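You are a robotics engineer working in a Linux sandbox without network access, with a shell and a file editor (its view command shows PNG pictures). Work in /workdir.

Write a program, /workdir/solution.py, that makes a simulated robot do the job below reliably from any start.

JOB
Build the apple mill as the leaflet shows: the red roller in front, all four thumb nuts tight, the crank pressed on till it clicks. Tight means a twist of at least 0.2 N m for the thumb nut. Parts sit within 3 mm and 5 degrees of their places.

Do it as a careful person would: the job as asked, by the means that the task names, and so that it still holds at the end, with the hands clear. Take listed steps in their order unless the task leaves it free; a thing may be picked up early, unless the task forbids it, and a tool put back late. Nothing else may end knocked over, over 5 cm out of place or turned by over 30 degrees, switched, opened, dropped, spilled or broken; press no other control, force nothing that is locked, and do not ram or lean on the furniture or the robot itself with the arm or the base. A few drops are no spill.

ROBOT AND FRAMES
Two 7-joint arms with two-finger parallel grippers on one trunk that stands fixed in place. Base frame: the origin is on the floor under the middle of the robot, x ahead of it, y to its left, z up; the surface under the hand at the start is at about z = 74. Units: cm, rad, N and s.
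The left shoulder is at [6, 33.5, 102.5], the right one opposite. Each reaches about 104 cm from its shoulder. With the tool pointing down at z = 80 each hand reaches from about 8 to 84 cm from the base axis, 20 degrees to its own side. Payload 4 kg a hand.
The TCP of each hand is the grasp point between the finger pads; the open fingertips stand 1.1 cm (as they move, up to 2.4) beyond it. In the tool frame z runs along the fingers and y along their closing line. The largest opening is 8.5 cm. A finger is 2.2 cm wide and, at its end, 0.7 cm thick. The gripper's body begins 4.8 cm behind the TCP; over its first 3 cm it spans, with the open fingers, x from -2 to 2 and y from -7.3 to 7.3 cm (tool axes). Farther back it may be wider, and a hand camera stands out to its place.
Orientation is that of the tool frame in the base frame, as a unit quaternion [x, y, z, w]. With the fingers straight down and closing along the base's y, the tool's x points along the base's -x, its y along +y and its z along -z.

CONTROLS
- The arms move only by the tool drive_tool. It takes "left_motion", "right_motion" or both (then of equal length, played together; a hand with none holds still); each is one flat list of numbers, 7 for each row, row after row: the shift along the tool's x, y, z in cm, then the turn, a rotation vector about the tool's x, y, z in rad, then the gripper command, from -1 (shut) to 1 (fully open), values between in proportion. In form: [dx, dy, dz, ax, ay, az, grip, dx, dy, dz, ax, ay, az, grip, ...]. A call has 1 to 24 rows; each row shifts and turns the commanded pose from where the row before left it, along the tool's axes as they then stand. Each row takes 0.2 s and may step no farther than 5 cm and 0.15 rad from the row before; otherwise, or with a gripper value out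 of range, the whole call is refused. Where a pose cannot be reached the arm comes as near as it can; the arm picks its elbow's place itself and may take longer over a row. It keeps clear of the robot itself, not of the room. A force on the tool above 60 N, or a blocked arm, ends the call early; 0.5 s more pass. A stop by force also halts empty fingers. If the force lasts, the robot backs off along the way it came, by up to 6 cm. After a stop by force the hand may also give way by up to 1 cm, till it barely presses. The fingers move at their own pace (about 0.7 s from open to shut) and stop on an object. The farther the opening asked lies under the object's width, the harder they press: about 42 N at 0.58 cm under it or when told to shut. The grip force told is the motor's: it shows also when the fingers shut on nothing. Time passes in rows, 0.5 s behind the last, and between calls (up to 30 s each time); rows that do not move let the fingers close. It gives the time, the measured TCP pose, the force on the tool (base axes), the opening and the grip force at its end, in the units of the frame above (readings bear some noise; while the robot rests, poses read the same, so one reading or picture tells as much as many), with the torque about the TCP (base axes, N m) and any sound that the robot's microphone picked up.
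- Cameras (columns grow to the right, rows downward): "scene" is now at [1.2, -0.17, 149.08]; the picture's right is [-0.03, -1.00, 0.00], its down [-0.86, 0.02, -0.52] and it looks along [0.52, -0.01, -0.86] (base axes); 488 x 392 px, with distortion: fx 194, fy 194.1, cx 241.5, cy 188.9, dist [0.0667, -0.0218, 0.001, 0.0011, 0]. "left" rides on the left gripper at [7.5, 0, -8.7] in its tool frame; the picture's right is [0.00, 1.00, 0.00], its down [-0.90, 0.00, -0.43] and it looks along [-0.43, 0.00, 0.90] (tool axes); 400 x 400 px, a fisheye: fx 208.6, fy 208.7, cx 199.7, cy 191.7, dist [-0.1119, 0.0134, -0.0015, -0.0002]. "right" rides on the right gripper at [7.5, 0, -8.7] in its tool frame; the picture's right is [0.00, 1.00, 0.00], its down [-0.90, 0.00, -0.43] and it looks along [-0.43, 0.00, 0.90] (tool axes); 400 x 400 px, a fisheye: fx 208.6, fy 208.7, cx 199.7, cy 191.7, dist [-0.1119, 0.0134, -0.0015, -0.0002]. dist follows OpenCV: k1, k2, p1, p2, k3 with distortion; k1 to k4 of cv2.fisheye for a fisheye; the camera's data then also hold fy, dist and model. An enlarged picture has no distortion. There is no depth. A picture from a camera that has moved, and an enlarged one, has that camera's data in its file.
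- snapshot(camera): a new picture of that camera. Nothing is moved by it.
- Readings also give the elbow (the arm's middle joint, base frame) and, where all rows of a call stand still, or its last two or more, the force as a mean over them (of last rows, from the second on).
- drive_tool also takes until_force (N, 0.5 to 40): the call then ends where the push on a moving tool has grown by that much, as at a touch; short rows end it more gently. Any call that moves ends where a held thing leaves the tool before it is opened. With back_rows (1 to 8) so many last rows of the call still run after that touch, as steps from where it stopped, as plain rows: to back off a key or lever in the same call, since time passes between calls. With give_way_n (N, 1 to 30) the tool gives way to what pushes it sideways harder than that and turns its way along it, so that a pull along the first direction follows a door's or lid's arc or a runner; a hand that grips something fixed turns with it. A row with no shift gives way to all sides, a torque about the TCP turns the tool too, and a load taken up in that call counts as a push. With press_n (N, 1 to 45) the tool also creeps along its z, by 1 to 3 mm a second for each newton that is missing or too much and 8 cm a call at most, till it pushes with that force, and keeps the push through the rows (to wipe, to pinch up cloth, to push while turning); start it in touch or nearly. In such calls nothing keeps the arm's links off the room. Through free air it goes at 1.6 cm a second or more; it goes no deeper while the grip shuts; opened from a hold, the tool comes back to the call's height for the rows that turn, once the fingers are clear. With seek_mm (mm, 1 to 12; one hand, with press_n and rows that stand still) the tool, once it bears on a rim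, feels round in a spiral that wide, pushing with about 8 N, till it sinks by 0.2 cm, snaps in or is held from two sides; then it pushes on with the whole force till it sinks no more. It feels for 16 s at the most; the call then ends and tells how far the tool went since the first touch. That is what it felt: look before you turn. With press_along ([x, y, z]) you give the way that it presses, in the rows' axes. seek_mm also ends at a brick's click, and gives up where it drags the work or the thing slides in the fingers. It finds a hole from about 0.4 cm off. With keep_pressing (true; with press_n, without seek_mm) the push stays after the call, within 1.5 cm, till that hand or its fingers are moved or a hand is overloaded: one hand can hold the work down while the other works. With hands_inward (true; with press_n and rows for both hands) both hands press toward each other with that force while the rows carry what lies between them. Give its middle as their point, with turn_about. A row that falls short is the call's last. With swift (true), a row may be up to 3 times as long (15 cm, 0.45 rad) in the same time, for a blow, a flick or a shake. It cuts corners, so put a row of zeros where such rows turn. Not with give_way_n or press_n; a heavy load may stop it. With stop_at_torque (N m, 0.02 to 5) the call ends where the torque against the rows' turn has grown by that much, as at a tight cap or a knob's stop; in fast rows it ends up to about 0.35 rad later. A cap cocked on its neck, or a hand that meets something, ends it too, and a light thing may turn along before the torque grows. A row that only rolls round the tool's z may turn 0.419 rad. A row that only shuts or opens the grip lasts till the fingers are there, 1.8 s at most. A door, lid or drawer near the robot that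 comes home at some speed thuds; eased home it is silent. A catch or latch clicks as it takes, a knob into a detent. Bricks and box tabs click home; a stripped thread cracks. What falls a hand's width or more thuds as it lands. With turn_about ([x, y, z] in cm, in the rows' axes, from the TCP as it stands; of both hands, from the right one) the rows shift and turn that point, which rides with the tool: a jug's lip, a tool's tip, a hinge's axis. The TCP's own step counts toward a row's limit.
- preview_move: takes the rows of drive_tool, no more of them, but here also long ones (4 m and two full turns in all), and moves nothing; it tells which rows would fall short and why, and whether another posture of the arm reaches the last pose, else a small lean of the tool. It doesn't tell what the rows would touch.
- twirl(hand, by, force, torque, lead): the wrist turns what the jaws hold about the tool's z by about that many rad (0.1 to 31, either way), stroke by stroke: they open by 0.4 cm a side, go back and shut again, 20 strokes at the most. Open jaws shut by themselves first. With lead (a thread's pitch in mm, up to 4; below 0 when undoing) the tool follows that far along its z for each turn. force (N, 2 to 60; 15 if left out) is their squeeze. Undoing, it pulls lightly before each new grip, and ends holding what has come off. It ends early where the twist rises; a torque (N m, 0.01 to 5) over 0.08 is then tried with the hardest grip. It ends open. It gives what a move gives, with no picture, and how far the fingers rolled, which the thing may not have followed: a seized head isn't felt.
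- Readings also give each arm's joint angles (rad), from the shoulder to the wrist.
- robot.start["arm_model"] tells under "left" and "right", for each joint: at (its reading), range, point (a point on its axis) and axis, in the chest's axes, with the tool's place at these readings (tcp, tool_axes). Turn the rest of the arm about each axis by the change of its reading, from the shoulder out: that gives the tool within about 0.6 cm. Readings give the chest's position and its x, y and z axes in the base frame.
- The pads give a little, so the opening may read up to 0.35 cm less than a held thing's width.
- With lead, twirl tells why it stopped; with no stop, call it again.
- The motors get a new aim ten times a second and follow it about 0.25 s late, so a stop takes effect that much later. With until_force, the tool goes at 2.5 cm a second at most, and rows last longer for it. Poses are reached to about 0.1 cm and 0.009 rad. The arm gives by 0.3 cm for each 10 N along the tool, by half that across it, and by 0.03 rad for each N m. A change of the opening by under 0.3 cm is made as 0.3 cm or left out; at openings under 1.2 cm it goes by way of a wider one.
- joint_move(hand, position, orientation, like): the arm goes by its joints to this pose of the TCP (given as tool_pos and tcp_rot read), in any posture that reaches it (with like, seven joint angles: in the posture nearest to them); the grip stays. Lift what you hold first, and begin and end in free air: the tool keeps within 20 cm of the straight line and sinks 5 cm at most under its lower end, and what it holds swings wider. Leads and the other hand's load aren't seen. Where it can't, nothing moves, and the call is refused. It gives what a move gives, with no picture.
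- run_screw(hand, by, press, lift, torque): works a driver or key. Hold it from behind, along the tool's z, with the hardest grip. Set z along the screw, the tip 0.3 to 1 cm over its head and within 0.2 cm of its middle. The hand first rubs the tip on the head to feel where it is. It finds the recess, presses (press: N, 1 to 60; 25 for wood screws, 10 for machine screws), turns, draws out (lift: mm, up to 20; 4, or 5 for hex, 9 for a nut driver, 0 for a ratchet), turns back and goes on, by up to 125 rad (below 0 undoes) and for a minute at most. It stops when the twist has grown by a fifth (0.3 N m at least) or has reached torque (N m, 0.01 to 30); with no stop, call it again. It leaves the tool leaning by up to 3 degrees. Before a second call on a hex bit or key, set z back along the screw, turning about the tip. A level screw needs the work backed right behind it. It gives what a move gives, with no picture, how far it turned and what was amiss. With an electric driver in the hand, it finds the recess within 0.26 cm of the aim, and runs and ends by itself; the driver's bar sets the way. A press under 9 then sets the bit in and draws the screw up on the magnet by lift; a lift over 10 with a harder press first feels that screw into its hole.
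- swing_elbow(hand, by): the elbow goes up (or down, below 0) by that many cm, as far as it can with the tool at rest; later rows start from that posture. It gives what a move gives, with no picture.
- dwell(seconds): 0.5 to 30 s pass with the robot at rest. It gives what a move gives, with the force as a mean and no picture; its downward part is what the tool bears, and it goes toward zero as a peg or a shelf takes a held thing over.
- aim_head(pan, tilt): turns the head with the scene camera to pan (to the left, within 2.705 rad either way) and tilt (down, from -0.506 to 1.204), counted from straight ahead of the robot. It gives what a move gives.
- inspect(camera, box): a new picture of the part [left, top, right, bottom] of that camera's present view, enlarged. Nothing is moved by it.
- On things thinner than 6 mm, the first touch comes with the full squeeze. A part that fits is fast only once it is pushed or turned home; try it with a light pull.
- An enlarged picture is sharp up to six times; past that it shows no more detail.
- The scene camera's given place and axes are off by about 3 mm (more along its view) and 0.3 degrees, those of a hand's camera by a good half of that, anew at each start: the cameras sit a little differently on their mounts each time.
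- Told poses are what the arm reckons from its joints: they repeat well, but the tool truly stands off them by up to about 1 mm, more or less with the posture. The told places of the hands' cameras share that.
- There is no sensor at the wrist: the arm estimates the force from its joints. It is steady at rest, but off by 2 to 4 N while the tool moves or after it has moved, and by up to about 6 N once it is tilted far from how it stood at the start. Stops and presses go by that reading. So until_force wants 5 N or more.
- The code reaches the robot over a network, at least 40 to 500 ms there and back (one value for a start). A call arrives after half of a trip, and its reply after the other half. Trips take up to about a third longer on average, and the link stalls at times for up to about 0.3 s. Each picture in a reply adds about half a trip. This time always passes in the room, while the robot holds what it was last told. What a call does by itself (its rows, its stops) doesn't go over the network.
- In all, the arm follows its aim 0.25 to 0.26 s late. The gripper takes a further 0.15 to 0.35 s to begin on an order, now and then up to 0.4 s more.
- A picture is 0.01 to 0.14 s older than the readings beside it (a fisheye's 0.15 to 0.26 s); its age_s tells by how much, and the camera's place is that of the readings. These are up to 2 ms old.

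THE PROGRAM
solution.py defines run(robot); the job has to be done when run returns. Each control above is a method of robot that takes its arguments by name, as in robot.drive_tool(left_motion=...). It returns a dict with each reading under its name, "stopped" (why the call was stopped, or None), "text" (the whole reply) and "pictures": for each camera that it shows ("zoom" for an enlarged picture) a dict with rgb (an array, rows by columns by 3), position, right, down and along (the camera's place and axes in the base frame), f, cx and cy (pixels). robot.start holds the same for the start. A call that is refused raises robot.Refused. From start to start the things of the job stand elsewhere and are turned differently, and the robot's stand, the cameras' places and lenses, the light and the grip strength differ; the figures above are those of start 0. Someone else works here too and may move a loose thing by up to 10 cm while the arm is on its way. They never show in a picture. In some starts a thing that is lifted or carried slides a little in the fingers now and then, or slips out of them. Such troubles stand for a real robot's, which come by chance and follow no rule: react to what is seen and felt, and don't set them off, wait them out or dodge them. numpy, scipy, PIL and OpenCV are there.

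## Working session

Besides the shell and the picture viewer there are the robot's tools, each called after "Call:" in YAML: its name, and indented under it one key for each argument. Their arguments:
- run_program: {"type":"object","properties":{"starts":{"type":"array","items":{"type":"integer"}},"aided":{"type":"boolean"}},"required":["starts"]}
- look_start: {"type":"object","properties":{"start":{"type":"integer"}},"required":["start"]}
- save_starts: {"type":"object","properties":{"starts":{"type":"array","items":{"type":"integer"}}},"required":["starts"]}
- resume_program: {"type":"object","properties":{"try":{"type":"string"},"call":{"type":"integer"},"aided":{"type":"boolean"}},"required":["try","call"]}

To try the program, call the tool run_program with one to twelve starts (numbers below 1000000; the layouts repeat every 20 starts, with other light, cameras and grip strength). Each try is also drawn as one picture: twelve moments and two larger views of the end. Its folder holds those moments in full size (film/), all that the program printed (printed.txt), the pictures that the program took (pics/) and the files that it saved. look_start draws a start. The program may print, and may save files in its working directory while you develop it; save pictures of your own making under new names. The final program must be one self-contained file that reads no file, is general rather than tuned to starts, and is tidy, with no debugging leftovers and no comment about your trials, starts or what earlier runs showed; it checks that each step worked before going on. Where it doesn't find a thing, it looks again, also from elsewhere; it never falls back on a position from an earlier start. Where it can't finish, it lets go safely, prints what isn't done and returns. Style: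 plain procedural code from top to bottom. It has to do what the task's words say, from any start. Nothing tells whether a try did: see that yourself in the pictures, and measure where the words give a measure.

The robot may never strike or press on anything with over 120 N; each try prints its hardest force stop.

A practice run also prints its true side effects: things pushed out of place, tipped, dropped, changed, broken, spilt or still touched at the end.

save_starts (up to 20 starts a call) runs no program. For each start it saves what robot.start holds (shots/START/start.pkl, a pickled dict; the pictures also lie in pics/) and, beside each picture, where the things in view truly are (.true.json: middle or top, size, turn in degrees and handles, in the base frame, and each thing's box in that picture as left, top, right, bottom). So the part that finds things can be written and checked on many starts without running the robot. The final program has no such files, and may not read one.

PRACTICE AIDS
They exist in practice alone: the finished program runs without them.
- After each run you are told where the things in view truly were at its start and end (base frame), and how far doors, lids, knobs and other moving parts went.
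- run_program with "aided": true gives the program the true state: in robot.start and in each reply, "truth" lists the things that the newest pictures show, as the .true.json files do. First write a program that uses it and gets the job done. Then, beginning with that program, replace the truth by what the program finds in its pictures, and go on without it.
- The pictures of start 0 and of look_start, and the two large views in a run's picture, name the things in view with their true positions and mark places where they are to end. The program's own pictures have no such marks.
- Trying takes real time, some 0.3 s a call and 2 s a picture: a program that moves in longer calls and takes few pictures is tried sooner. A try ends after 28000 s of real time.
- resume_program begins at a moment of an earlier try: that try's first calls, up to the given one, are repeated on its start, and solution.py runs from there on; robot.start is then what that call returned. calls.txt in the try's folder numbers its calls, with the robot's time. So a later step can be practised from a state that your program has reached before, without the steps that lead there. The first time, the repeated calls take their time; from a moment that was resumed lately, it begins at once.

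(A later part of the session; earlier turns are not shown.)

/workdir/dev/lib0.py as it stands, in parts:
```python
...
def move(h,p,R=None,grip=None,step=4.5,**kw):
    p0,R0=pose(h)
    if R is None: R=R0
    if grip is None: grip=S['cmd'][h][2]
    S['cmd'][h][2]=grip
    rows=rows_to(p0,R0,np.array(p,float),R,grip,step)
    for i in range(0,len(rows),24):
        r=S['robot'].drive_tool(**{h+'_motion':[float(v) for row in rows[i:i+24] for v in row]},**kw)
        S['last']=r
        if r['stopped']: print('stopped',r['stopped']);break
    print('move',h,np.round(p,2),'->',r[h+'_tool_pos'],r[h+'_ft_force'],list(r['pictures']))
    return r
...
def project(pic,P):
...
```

Call:
run_program:
  starts: [0]

```text
start 0: the program ran to its end; ended at 74 s after 73 calls; force stops 0; side effects: none; picture: runs/004_start0/film.png
truly, at the start (base frame, cm): pulp pan middle [42.9, 48.1, 76.5], turned 82.0 degrees; bearing block middle [29.3, 6.8, 75.3], turned 75.0 degrees; bearing block middle [57.8, 21.9, 75.3], turned 111.0 degrees; bearing block middle [33.9, 18.7, 75.3], turned 157.0 degrees; bearing block middle [46.3, -10.2, 75.3], turned -137.0 degrees; drive roller middle [44.1, 24.1, 77.1], turned 180.0 degrees; idle roller middle [51.9, 25.5, 77.1], turned 0.0 degrees; clamp bar middle [35.1, 0.6, 75.0], turned -177.0 degrees; clamp bar middle [62.5, -20.5, 75.0], turned 86.0 degrees; apple hopper middle [47.2, -44.7, 78.8], turned -152.0 degrees; thumb nut middle [34.2, -11.1, 74.8], turned -112.0 degrees; thumb nut middle [31.8, -17.9, 74.8], turned -103.0 degrees; thumb nut middle [51.3, -16.1, 74.8], turned -105.0 degrees; thumb nut middle [28.5, -8.7, 74.8], turned -78.0 degrees; mill crank middle [44.7, -27.7, 75.1], turned -161.0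 degrees; mill leaflet middle [73.5, 26.4, 87.3], turned -82.0 degrees
truly, at the end (base frame, cm): pulp pan middle [42.9, 48.1, 76.5], turned 82.0 degrees; bearing block middle [29.3, 6.8, 75.3], turned 75.0 degrees; bearing block middle [57.8, 21.9, 75.3], turned 111.0 degrees; bearing block middle [33.9, 18.7, 75.3], turned 157.0 degrees; bearing block middle [46.3, -10.2, 75.3], turned -137.0 degrees; drive roller middle [44.1, 24.1, 77.1], turned 180.0 degrees; idle roller middle [51.9, 25.5, 77.1], turned 0.0 degrees; clamp bar middle [35.1, 0.6, 75.0], turned -177.0 degrees; clamp bar middle [62.5, -20.5, 75.0], turned 86.0 degrees; apple hopper middle [47.2, -44.7, 78.8], turned -152.0 degrees; thumb nut middle [34.2, -11.1, 74.8], turned -112.0 degrees; thumb nut middle [31.8, -17.9, 74.8], turned -103.0 degrees; thumb nut middle [51.3, -16.1, 74.8], turned -105.0 degrees; thumb nut middle [28.5, -8.7, 74.8], turned -78.0 degrees; mill crank middle [44.7, -27.7, 75.1], turned -161.0 degrees
move right [ 30 -55 111] -> [30.05, -54.95, 110.99] [0.8, -0.6, -0.7] []
move left [ 52  23 112] -> [52.01, 22.96, 111.98] [2.5, 0.0, -0.3] []
move left [50.38  2.5  98.95] -> [50.29, 2.53, 98.94] [1.9, 0.5, -1.0] []
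move left [34.71  2.5  96.84] -> [34.74, 2.55, 96.85] [1.8, -0.8, 0.4] []
move left [43.13 14.52 96.84] -> [43.2, 14.47, 96.86] [1.0, -0.5, -1.5] []
move left [ 45  22 105] -> [44.94, 21.9, 105.0] [1.7, 0.5, -0.4] []
move left [50.89 24.   93.95] -> [50.95, 24.13, 94.03] [1.1, 1.9, -0.6] []
move left [37.2  24.   88.93] -> [37.12, 23.97, 88.84] [1.1, 1.5, 0.6] []
move left [31.94 18.7  86.47] -> [31.87, 18.75, 86.47] [3.7, 3.5, 0.0] []
move left [45.79 48.1  93.45] -> [45.82, 48.03, 93.35] [1.2, -0.2, 0.6] []
move left [39.5  57.44 90.53] -> [42.77, 52.56, 91.93] [0.3, 1.4, 0.5] []
move left [ 30  55 111] -> [29.97, 54.87, 111.14] [0.7, -1.3, 0.8] []
move right [ 50.06 -44.7   99.75] -> [50.1, -44.86, 99.79] [0.1, -2.7, 2.5] []
move right [ 35.91 -50.7   95.64] -> [35.92, -50.56, 95.73] [1.5, -1.9, 0.3] []
move right [ 41.2  -33.41  95.64] -> [41.14, -33.45, 95.59] [3.0, -0.3, -0.5] []
move right [ 44 -27 105] -> [43.97, -26.99, 105.01] [1.4, 1.5, 1.7] []
move right [ 47.63 -27.7   88.05] -> [47.64, -27.75, 88.13] [0.9, -0.1, 0.0] []
move right [ 41.79 -19.7   87.73] -> [41.82, -19.68, 87.71] [0.9, 0.8, 0.6] []
move right [ 44 -27 105] -> [44.09, -27.01, 104.94] [0.7, -1.6, 0.7] []
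move right [ 44.7  -33.89  89.01] -> [44.42, -32.36, 92.32] [1.4, -0.2, 0.1] []
move right [ 44 -20 105] -> [43.94, -20.04, 105.02] [2.2, -0.5, -1.3] []
move right [ 33.1  -11.1   84.16] -> [33.16, -11.02, 84.13] [1.4, 0.3, -0.1] []
move right [ 60.78 -25.23  87.29] -> [56.86, -23.22, 86.66] [0.9, -0.3, -0.9] []
move right [ 44 -20 105] -> [44.09, -19.85, 105.12] [1.6, 0.9, 0.9] []
move right [ 41.54  -5.62 100.85] -> [41.4, -5.54, 100.85] [1.1, -0.1, -1.8] []
```

```bash
cd /workdir; cat > dev/mont.py <<'EOF'
import sys,cv2,numpy as np,glob,os
# usage: mont.py out cols scale rot files...
out,cols,sc,rot=sys.argv[1],int(sys.argv[2]),float(sys.argv[3]),int(sys.argv[4])
ims=[]
for f in sys.argv[5:]:
    im=cv2.imread(f)
    if rot: im=im[::-1,::-1].copy()
    im=cv2.resize(im,None,fx=sc,fy=sc,interpolation=cv2.INTER_CUBIC if sc>1 else cv2.INTER_AREA)
    cv2.putText(im,os.path.basename(f)[:-4],(3,14),0,0.5,(0,255,255),1)
    ims.append(im)
H=max(i.shape[0] for i in ims);W=max(i.shape[1] for i in ims)
rows=(len(ims)+cols-1)//cols
o=np.zeros((rows*H,cols*W,3),np.uint8)
for k,i in enumerate(ims): o[k//cols*H:k//cols*H+i.shape[0],k%cols*W:k%cols*W+i.shape[1]]=i
cv2.imwrite(out,o)
EOF
d=runs/004_start0; python3 dev/mont.py pics/a.png 4 1 1 $d/panel{0..9}.png; python3 dev/mont.py pics/b.png 4 1 1 $d/{f_top,f_front,f_left,f_right,r_top,r_front,r_end,r_end2,b0,p_top,p_side,n0}.png;  python3 dev/mont.py pics/c.png 4 1 1 $d/{h_top,h_side,h_side2,bar,c_top,c_side,c_side2}.png
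```

```text
(no output)
```

View /workdir/pics/a.png

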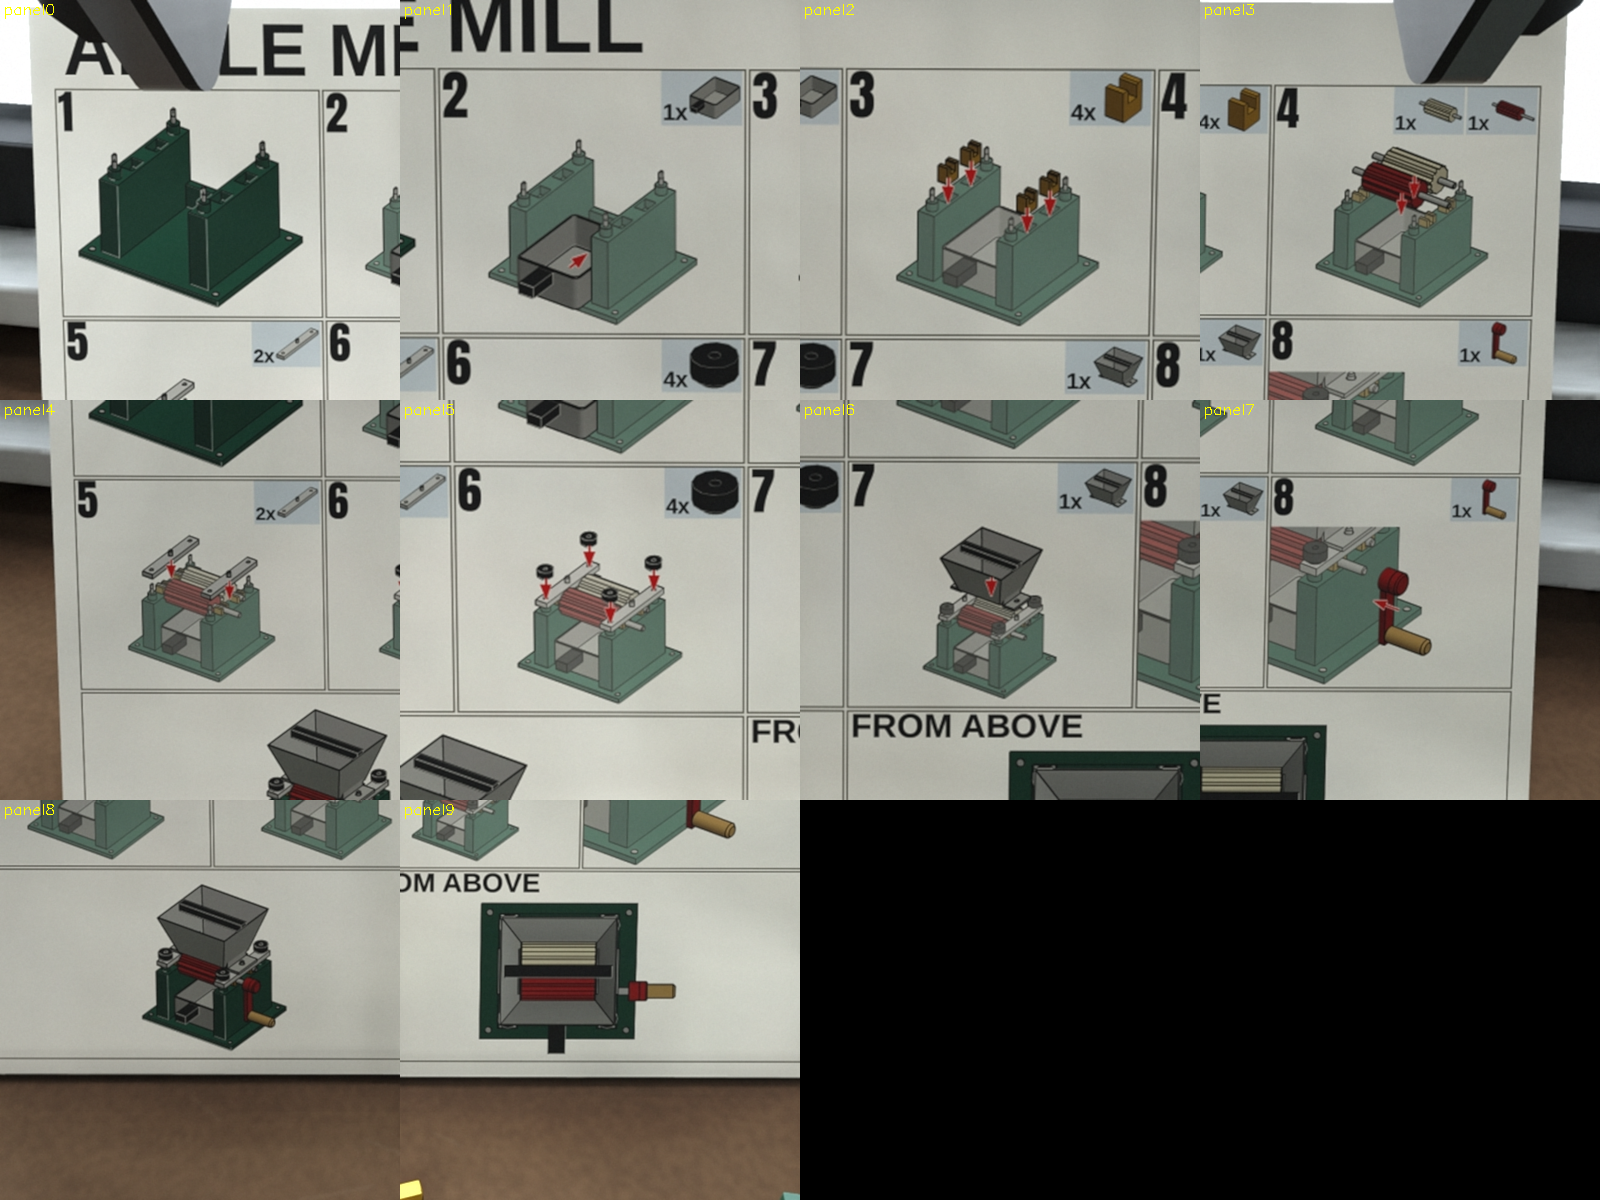

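View /workdir/pics/b.png

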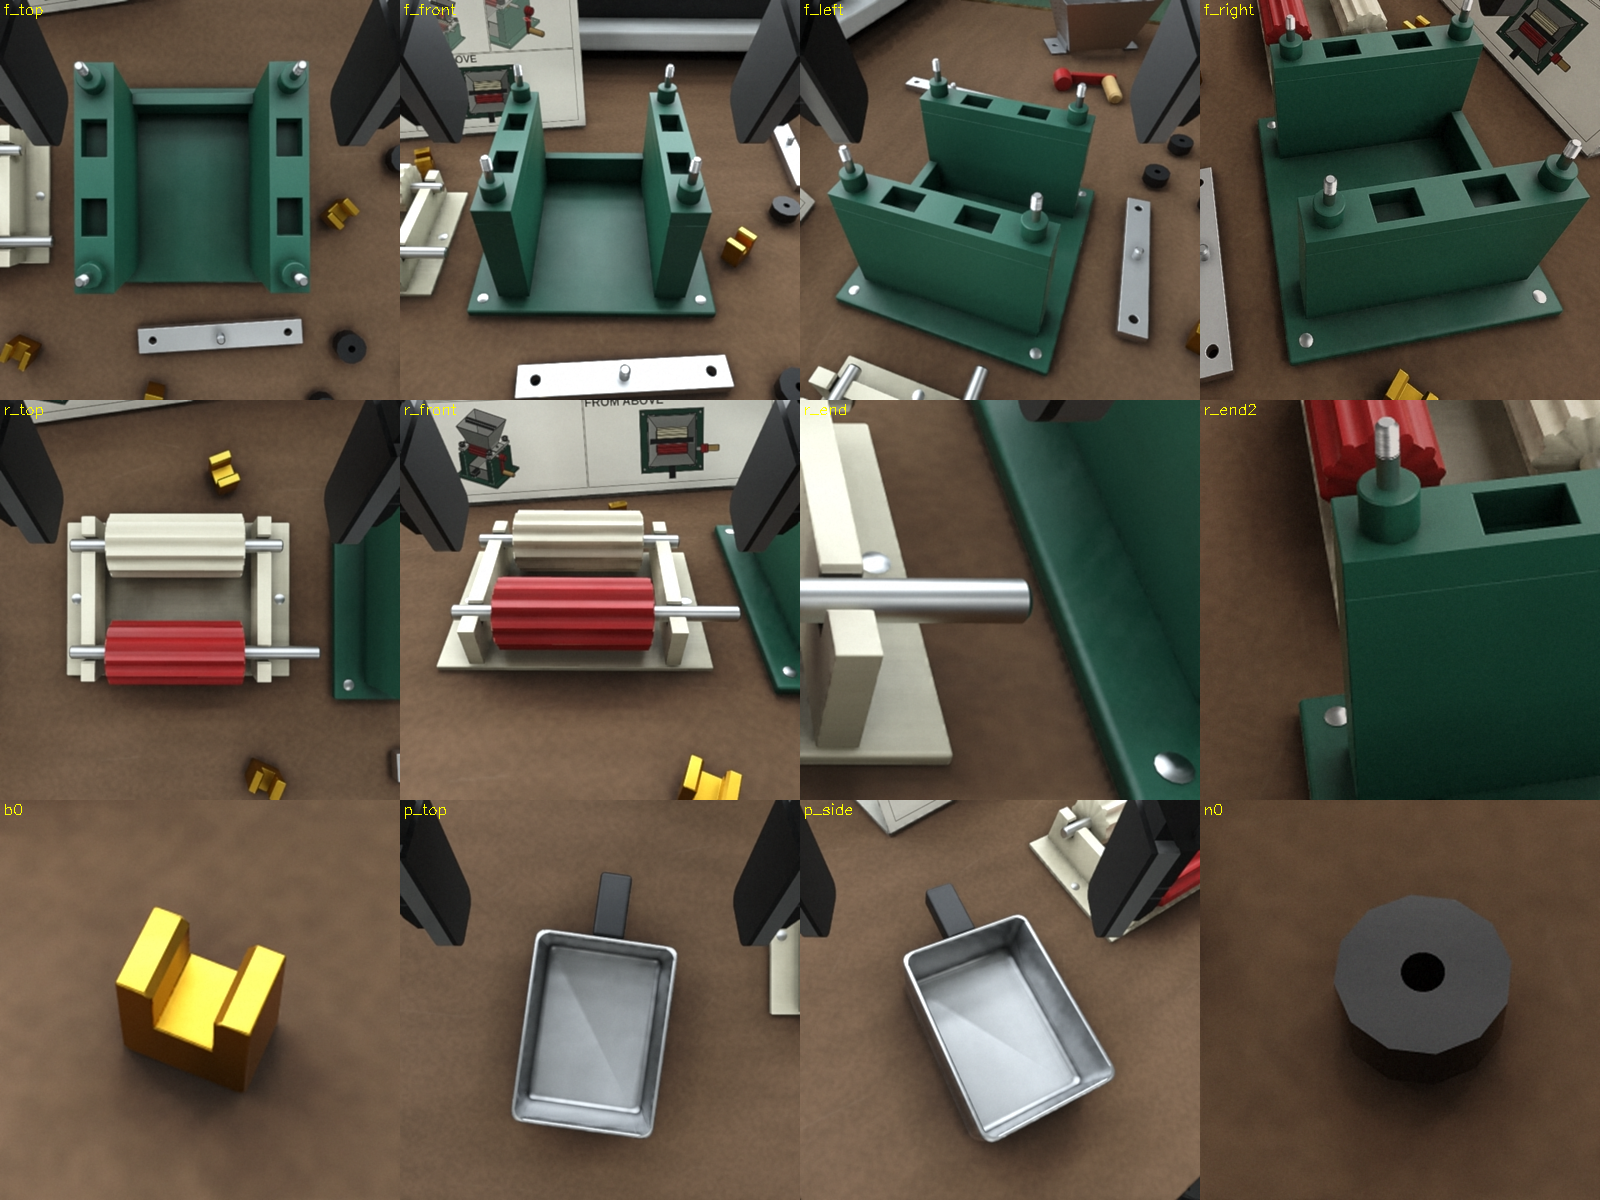

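View /workdir/pics/c.png

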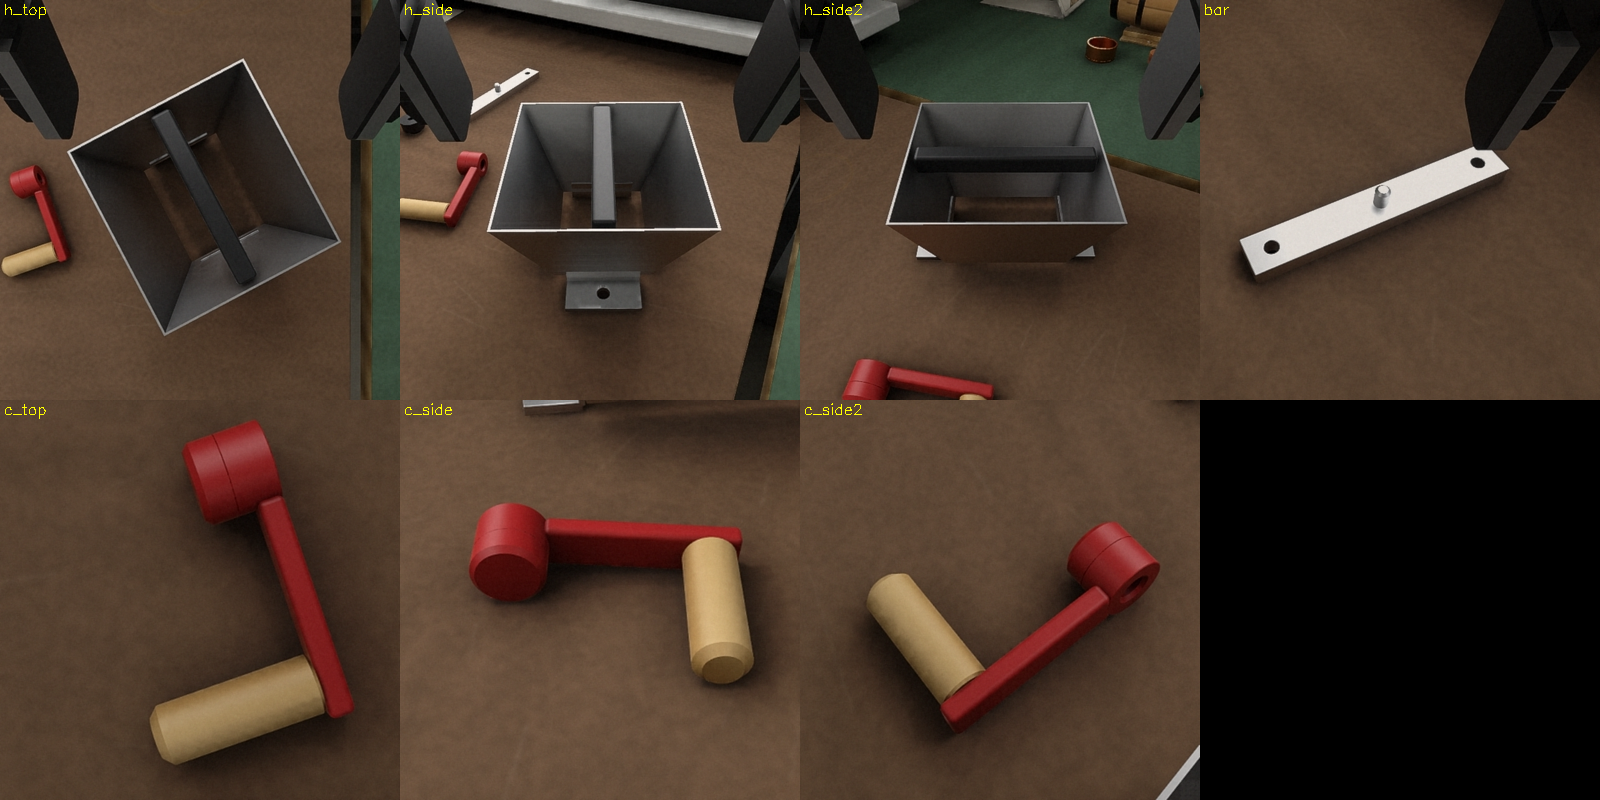

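```bash
cd /workdir; cat > dev/geo.py <<'EOF'
import sys; sys.path.insert(0,'/workdir/dev')
from lib0 import *
def load(f): return pickle.load(open(f,'rb'))
def ortho(pic,z,x0,x1,y0,y1,ppc):
    xs=x1-(np.arange(int((x1-x0)*ppc))+.5)/ppc; ys=y1-(np.arange(int((y1-y0)*ppc))+.5)/ppc
    X,Y=np.meshgrid(xs,ys,indexing='ij')
    uv=project(pic,np.stack([X.ravel(),Y.ravel(),np.full(X.size,z)],-1)).reshape(X.shape+(2,)).astype(np.float32)
    return cv2.remap(pic['rgb'],uv[...,0],uv[...,1],cv2.INTER_CUBIC)
def ray(pic,uv):
    uv=np.atleast_2d(np.array(uv,float))
    d=pic['along']+np.outer((uv[:,0]-pic['cx'])/pic['f'],pic['right'])+np.outer((uv[:,1]-pic['cy'])/pic['f'],pic['down'])
    return d/np.linalg.norm(d,axis=1)[:,None]
def hit(pic,uv,z):
    d=ray(pic,uv); return pic['position']+d*((z-pic['position'][2])/d[:,2])[:,None]
def tri(*obs):
    A=np.zeros((3,3));b=np.zeros(3)
    for pic,uv in obs:
        d=ray(pic,uv)[0];M=np.eye(3)-np.outer(d,d);A+=M;b+=M@pic['position']
    return np.linalg.solve(A,b)
EOF
python3 - <<'EOF'
import sys; sys.path.insert(0,'/workdir/dev')
from geo import *
ims=[]
for s in range(20):
    st=load(f'shots/{s}/start.pkl')
    im=ortho(st['pictures']['scene'],75,10,90,-70,70,2.8)[...,::-1].copy()
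    cv2.putText(im,str(s),(3,14),0,0.5,(0,255,255),1); ims.append(im)
    T={}
    for c in ('scene','left','right'):
        for t in json.load(open(f'shots/{s}/pics/000_{c}.true.json'))['things']:
            T[(t['name'],tuple(t['centre']))]=t
    print(s,len(T),'z',{t['foot_top_z'][0] for t in T.values() if t['name']=='thumb nut'},' '.join(f"{t['name'].split()[-1] if 'roller' not in t['name'] else t['name'].split()[0]}({t['centre'][0]:.0f},{t['centre'][1]:.0f},{t['yaw']:.0f})" for t in sorted(T.values(),key=lambda t:t['name'])))
    if s==0: sz0={t['name']:t['size'] for t in T.values()}
    for t in T.values():
        if t['size']!=sz0[t['name']]: print('   size',t['name'],t['size'])
cv2.imwrite('pics/a.png',np.vstack([np.hstack(ims[i:i+4]) for i in range(0,20,4)]))
EOF
```

```text
0 16 z {74.0} hopper(47,-45,-152) block(29,7,75) block(58,22,111) block(34,19,157) block(46,-10,-137) bar(35,1,-177) bar(62,-20,86) drive(44,24,180) idle(52,26,0) crank(45,-28,-161) leaflet(74,26,-82) pan(43,48,82) nut(34,-11,-112) nut(32,-18,-103) nut(51,-16,-105) nut(28,-9,-78)
1 16 z {74.0} hopper(56,-41,-2) block(47,4,123) block(26,-4,-102) block(33,-16,112) block(28,18,65) bar(61,-14,-158) bar(46,-25,-87) drive(39,14,-180) idle(47,16,0) crank(40,-44,-53) leaflet(65,18,-91) pan(41,38,-156) nut(41,-30,-79) nut(26,-27,-60) nut(31,-21,-56) nut(33,-31,119)
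2 16 z {74.0} hopper(68,-41,141) block(53,10,-57) block(26,2,125) block(52,28,122) block(28,8,140) bar(54,-22,-88) bar(49,-38,-25) drive(39,14,180) idle(47,16,0) crank(32,-36,-35) leaflet(70,4,-92) pan(43,39,-75) nut(40,-26,-119) nut(29,-26,-117) nut(46,-28,-85) nut(35,-24,-107)
3 16 z {74.0} hopper(54,-44,51) block(28,12,134) block(28,24,-135) block(34,15,-107) block(32,29,-77) bar(50,-28,-87) bar(55,-18,-7) drive(39,9,-180) idle(47,10,0) crank(31,-54,72) leaflet(65,13,-90) pan(43,36,157) nut(26,-28,-93) nut(33,-40,-119) nut(28,-18,-65) nut(37,-30,-68)
4 16 z {74.0} hopper(49,-47,171) block(24,15,-83) block(55,15,-20) block(55,21,173) block(28,3,-174) bar(46,-33,-83) bar(65,-16,106) drive(39,19,-180) idle(47,20,0) crank(29,-40,64) leaflet(68,15,-90) pan(37,48,-134) nut(39,-26,-111) nut(23,-9,-75) nut(31,-13,-89) nut(27,-20,-104)
5 16 z {74.0} hopper(61,-50,-5) block(31,30,22) block(33,10,-86) block(60,-2,-149) block(60,-20,67) bar(33,-5,-15) bar(62,-31,78) drive(44,9,-180) idle(52,10,0) crank(37,-57,-161) leaflet(76,10,-87) pan(49,37,-158) nut(31,-25,53) nut(37,-39,-93) nut(48,-32,-72) nut(45,-39,-83)
6 16 z {74.0} hopper(78,-34,-111) block(66,32,-164) block(62,39,-8) block(35,8,175) block(38,22,-160) bar(68,21,-178) bar(71,-14,137) drive(49,24,-180) idle(57,26,0) crank(42,-35,-111) leaflet(81,15,-90) pan(50,49,158) nut(35,-5,-59) nut(37,-19,133) nut(51,-14,-99) nut(43,-10,2)
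7 16 z {74.0} hopper(56,-45,-115) block(59,14,-162) block(29,8,127) block(36,-1,-107) block(36,-12,-155) bar(60,-15,-15) bar(62,-28,-104) drive(44,14,-180) idle(52,16,0) crank(28,-35,-92) leaflet(75,18,-94) pan(54,37,146) nut(29,-21,-106) nut(40,-35,-60) nut(44,-22,34) nut(33,-30,-75)
8 15 z {74.0} hopper(59,-36,108) block(35,-2,55) block(41,8,-50) block(43,2,-122) block(34,29,-132) bar(40,-12,-144) bar(68,-21,-87) drive(49,14,-180) idle(57,16,0) crank(42,-36,-157) pan(54,41,104) nut(35,-22,-89) nut(38,-27,28) nut(49,-23,-104) nut(44,-28,-85)
9 16 z {74.0} hopper(63,-44,115) block(37,-4,-40) block(62,36,2) block(36,20,27) block(38,-12,-3) bar(58,-16,-74) bar(61,-24,-66) drive(49,19,-180) idle(57,20,0) crank(44,-44,-97) leaflet(80,22,-87) pan(47,41,54) nut(34,-11,-108) nut(35,-25,-89) nut(41,-17,-42) nut(47,-25,-57)
10 16 z {74.0} hopper(68,-33,-83) block(33,37,-98) block(26,8,143) block(28,25,-145) block(31,13,40) bar(58,-8,-55) bar(47,-20,-96) drive(39,24,180) idle(47,26,0) crank(42,-31,77) leaflet(67,27,-93) pan(45,52,-41) nut(24,-4,2) nut(27,-12,-99) nut(43,-12,137) nut(33,-23,-113)
11 16 z {74.0} hopper(48,-34,-25) block(32,-6,25) block(23,6,-89) block(55,28,33) block(53,36,56) bar(54,-13,-87) bar(54,-19,-79) drive(39,24,180) idle(47,26,0) crank(31,-25,-172) leaflet(69,25,-93) pan(45,49,179) nut(22,0,-161) nut(25,-9,-103) nut(40,-14,-93) nut(36,-16,-98)
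12 15 z {74.0} hopper(54,-43,41) block(30,39,6) block(32,32,138) block(59,28,27) block(30,1,-84) bar(52,-16,-96) bar(51,-23,84) drive(44,24,180) idle(52,26,0) crank(36,-28,-65) pan(50,46,-77) nut(45,-10,-94) nut(31,-7,118) nut(50,-11,-107) nut(42,-15,-99)
13 16 z {74.0} hopper(60,-44,-45) block(32,-14,126) block(59,10,-86) block(37,12,-97) block(36,-5,-85) bar(58,-22,-96) bar(53,-30,-90) drive(44,14,-180) idle(52,16,0) crank(33,-42,-88) leaflet(74,18,-89) pan(44,38,99) nut(30,-19,-108) nut(32,-33,-141) nut(40,-22,-103) nut(39,-32,-10)
14 16 z {74.0} hopper(59,-48,-21) block(27,10,-157) block(31,6,-172) block(25,-9,106) block(32,13,135) bar(51,-26,-90) bar(53,-34,-84) drive(39,9,-180) idle(47,10,0) crank(36,-50,-157) leaflet(70,4,-87) pan(49,31,2) nut(39,-33,-100) nut(37,-40,-39) nut(39,-26,99) nut(30,-21,-126)
15 16 z {74.0} hopper(58,-42,-164) block(36,21,-139) block(38,-2,-117) block(29,-6,-76) block(37,30,-71) bar(60,-23,103) bar(52,-31,-90) drive(44,14,-180) idle(52,16,0) crank(33,-46,-144) leaflet(74,12,-91) pan(52,37,17) nut(31,-11,-53) nut(33,-32,-61) nut(44,-25,-65) nut(30,-16,-96)
16 16 z {74.0} hopper(60,-50,129) block(39,-1,86) block(40,-9,-13) block(33,-22,172) block(41,9,18) bar(59,-22,-82) bar(68,-31,-70) drive(49,14,180) idle(57,16,0) crank(35,-41,-106) leaflet(78,14,-89) pan(39,26,-178) nut(46,-31,-94) nut(37,-26,-77) nut(40,-21,-73) nut(45,-21,11)
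17 16 z {74.0} hopper(55,-35,119) block(37,27,-28) block(34,1,8) block(58,18,20) block(34,11,138) bar(59,-11,-75) bar(51,-20,-78) drive(44,24,180) idle(52,26,0) crank(35,-40,166) leaflet(75,20,-97) pan(46,46,-125) nut(33,-4,-101) nut(28,-20,-80) nut(36,-10,-105) nut(38,-15,-83)
18 15 z {74.0} hopper(57,-28,40) block(35,8,160) block(58,29,-60) block(29,39,12) block(41,54,-118) bar(63,-6,-95) bar(66,-12,-93) drive(44,29,180) idle(52,30,0) crank(39,-24,-114) pan(55,56,129) nut(34,-7,-87) nut(28,-15,-68) nut(33,4,-96) nut(38,-7,-84)
19 15 z {74.0} hopper(64,-30,-84) block(33,28,27) block(32,34,53) block(59,20,-109) block(62,-4,-117) bar(62,-10,-80) bar(60,-18,-88) drive(44,24,180) idle(52,26,0) crank(49,-33,-82) pan(44,51,-153) nut(30,-12,-149) nut(33,-5,-59) nut(47,-18,-110) nut(32,-18,-61)
```

View /workdir/pics/a.png

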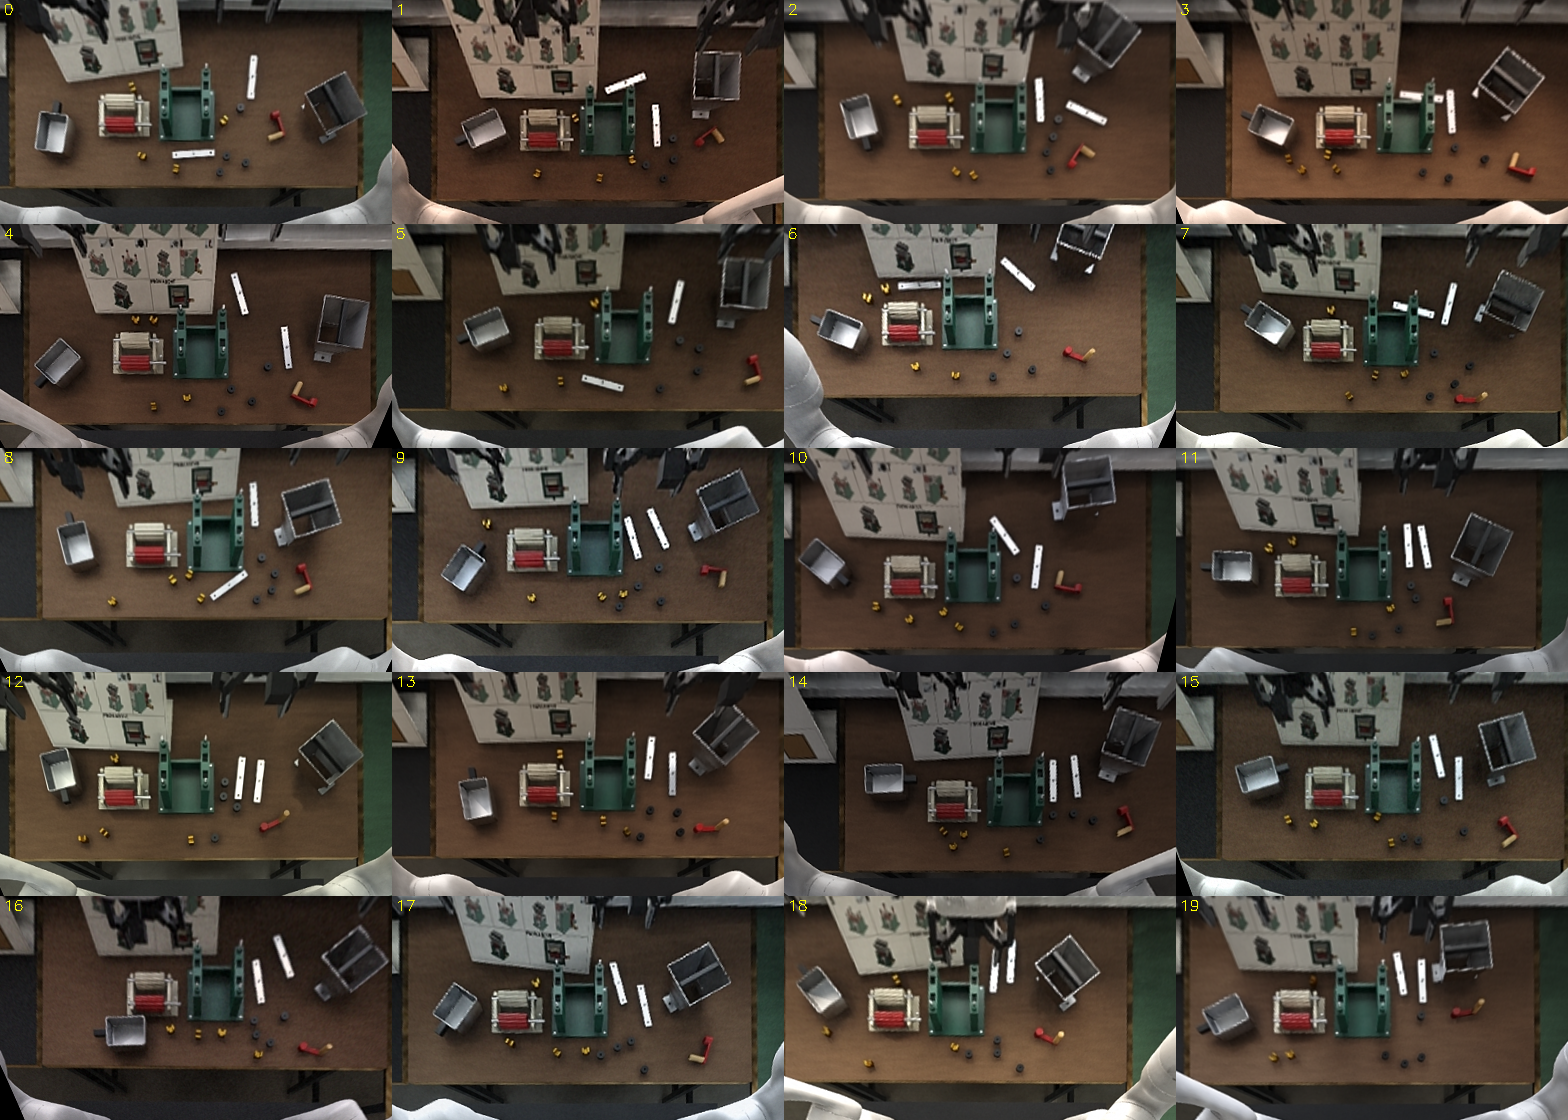

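```bash
cd /workdir; python3 - <<'EOF'
import sys; sys.path.insert(0,'/workdir/dev')
from geo import *
np.set_printoptions(precision=2,suppress=True)
d='runs/004_start0/'
P={n:load(d+n+'.pkl') for n in 'f_top f_front f_left f_right r_top r_front r_end r_end2 b0 p_top p_side n0 h_top h_side h_side2 bar c_top c_side c_side2'.split()}
def o(n,u,v): return (P[n],(399-u%400,399-v%400))
print('pocket LR',tri(o('f_top',81,119),o('f_front',507,115),o('f_left',900,188)),tri(o('f_top',106,157),o('f_front',524,130)))
print('stud tips',tri(o('f_top',78,65),o('f_front',517,67),o('f_left',843,149)),tri(o('f_top',303,65),o('f_front',670,67),o('f_left',936,61)),tri(o('f_top',79,283),o('f_front',485,159),o('f_left',1037,197)),tri(o('f_top',303,282),o('f_front',697,160),o('f_left',1082,86)))
print('wall corners',tri(o('f_top',74,293),o('f_front',470,210),o('f_left',1050,245)),tri(o('f_top',311,291),o('f_front',711,212)),tri(o('f_top',75,62),o('f_left',829,192)),tri(o('f_top',115,292),o('f_front',508,210)))
print('plate',hit(P['f_front'],[o('f_front',469,313)[1],o('f_front',714,314)[1]],74.6),tri(o('f_front',469,313),o('f_left',1047,369)),hit(P['f_left'],[o('f_left',837,296)[1]],74.6))
print('stop',tri(o('f_top',133,89),o('f_front',546,153)),tri(o('f_top',133,105),o('f_front',545,160)))
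print('boss', tri(o('f_front',492,186),o('f_left',1034,222),o('f_top',88,277)))
print('pan',tri(o('p_top',514,1120),o('p_side',983,1143)),tri(o('p_top',651,1138),o('p_side',1115,1076)),tri(o('p_top',537,929),o('p_side',902,956)),tri(o('p_top',677,948),o('p_side',1023,913)),'handle',tri(o('p_top',602,872),o('p_side',926,891)),tri(o('p_top',631,876),o('p_side',951,883)))
print('hop',hit(P['h_top'],[o('h_top',*p)[1] for p in [(69,152),(243,59),(340,241),(165,335)]],83.6),tri(o('h_top',69,152),o('h_side',521,102)))
print('hop handle',tri(o('h_top',153,117),o('h_side',594,107)),tri(o('h_top',169,110),o('h_side',610,107)),tri(o('h_top',240,284),o('h_side',593,222)))
print('hop foot',hit(P['h_side'],[o('h_side',*p)[1] for p in [(566,307),(641,307),(603,293),(597,293),(610,293),(568,286)]],74.3))
print('bar',hit(P['bar'],[o('bar',*p)[1] for p in [(1240,241),(1256,275),(1509,168),(1271,246),(1477,162),(1263,246),(1280,246)]],74.8))
print('crank',hit(P['c_top'],[o('c_top',*p)[1] for p in [(183,445),(262,420),(283,495),(208,522),(353,710),(331,718),(150,712),(172,765),(308,656),(325,707)]],75.2))
print('roller',hit(P['r_top'],[o('r_top',*p)[1] for p in [(70,652),(106,652),(244,652),(319,652),(70,546),(106,546),(244,546),(283,546),(300,647),(300,658)]],77.1))
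print('rack',hit(P['r_top'],[o('r_top',*p)[1] for p in [(68,523),(289,523),(68,675),(289,675)]],74.5),tri(o('r_top',83,681),o('r_front',458,631)),tri(o('r_top',271,681),o('r_front',688,632)))
EOF
```

```text
pocket LR [51.96  9.79 85.62] [50.25  8.56 84.82]
stud tips [55.19  9.43 87.87] [55.19 -3.5  87.9 ] [42.68  9.39 87.97] [42.7  -3.44 87.97]
wall corners [41.37 10.47 85.25] [41.39 -4.78 84.81] [56.47 10.6  84.96] [41.35  8.12 84.85]
plate [[39.76 12.7  74.6 ]
 [39.86 -6.79 74.6 ]] [39.98 12.68 74.46] [[57.84 12.8  74.6 ]]
stop [57.02  8.1  77.21] [55.59  8.06 77.41]
boss [42.65  9.4  85.87]
pan [34.84 53.99 78.34] [33.51 44.62 78.46] [47.54 52.22 78.91] [46.26 42.87 78.9 ] handle [51.55 47.89 78.38] [51.22 45.91 78.49]
hop [[ 50.3  -35.45  83.6 ]
 [ 57.03 -47.88  83.6 ]
 [ 44.01 -54.84  83.6 ]
 [ 37.29 -42.38  83.6 ]] [ 50.26 -35.47  83.75]
hop handle [ 52.82 -41.39  83.53] [ 53.35 -42.61  83.59] [ 40.92 -47.69  83.63]
hop foot [[ 39.33 -45.98  74.3 ]
 [ 42.07 -51.17  74.3 ]
 [ 41.78 -47.98  74.3 ]
 [ 41.56 -47.55  74.3 ]
 [ 42.05 -48.48  74.3 ]
 [ 41.03 -45.15  74.3 ]]
bar [[ 55.49 -18.94  74.8 ]
 [ 55.34 -21.05  74.8 ]
 [ 70.39 -22.21  74.8 ]
 [ 56.7  -19.99  74.8 ]
 [ 69.18 -20.98  74.8 ]
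 [ 56.36 -19.79  74.8 ]
 [ 57.09 -20.21  74.8 ]]
crank [[ 49.37 -27.19  75.2 ]
 [ 50.14 -29.59  75.2 ]
 [ 47.85 -30.23  75.2 ]
 [ 47.03 -27.95  75.2 ]
 [ 41.32 -32.36  75.2 ]
 [ 41.07 -31.69  75.2 ]
 [ 41.26 -26.2   75.2 ]
 [ 39.65 -26.86  75.2 ]
 [ 42.96 -30.99  75.2 ]
 [ 41.41 -31.51  75.2 ]]
roller [[43.91 33.26 77.1 ]
 [43.92 30.6  77.1 ]
 [43.95 20.43 77.1 ]
 [43.97 14.92 77.1 ]
 [51.74 33.3  77.1 ]
 [51.74 30.63 77.1 ]
 [51.76 20.44 77.1 ]
 [51.76 17.57 77.1 ]
 [44.33 16.31 77.1 ]
 [43.52 16.31 77.1 ]]
rack [[53.97 34.32 74.5 ]
 [53.99 16.48 74.5 ]
 [41.69 34.27 74.5 ]
 [41.76 16.47 74.5 ]] [41.87 32.18 77.56] [41.92 18.58 77.53]
```

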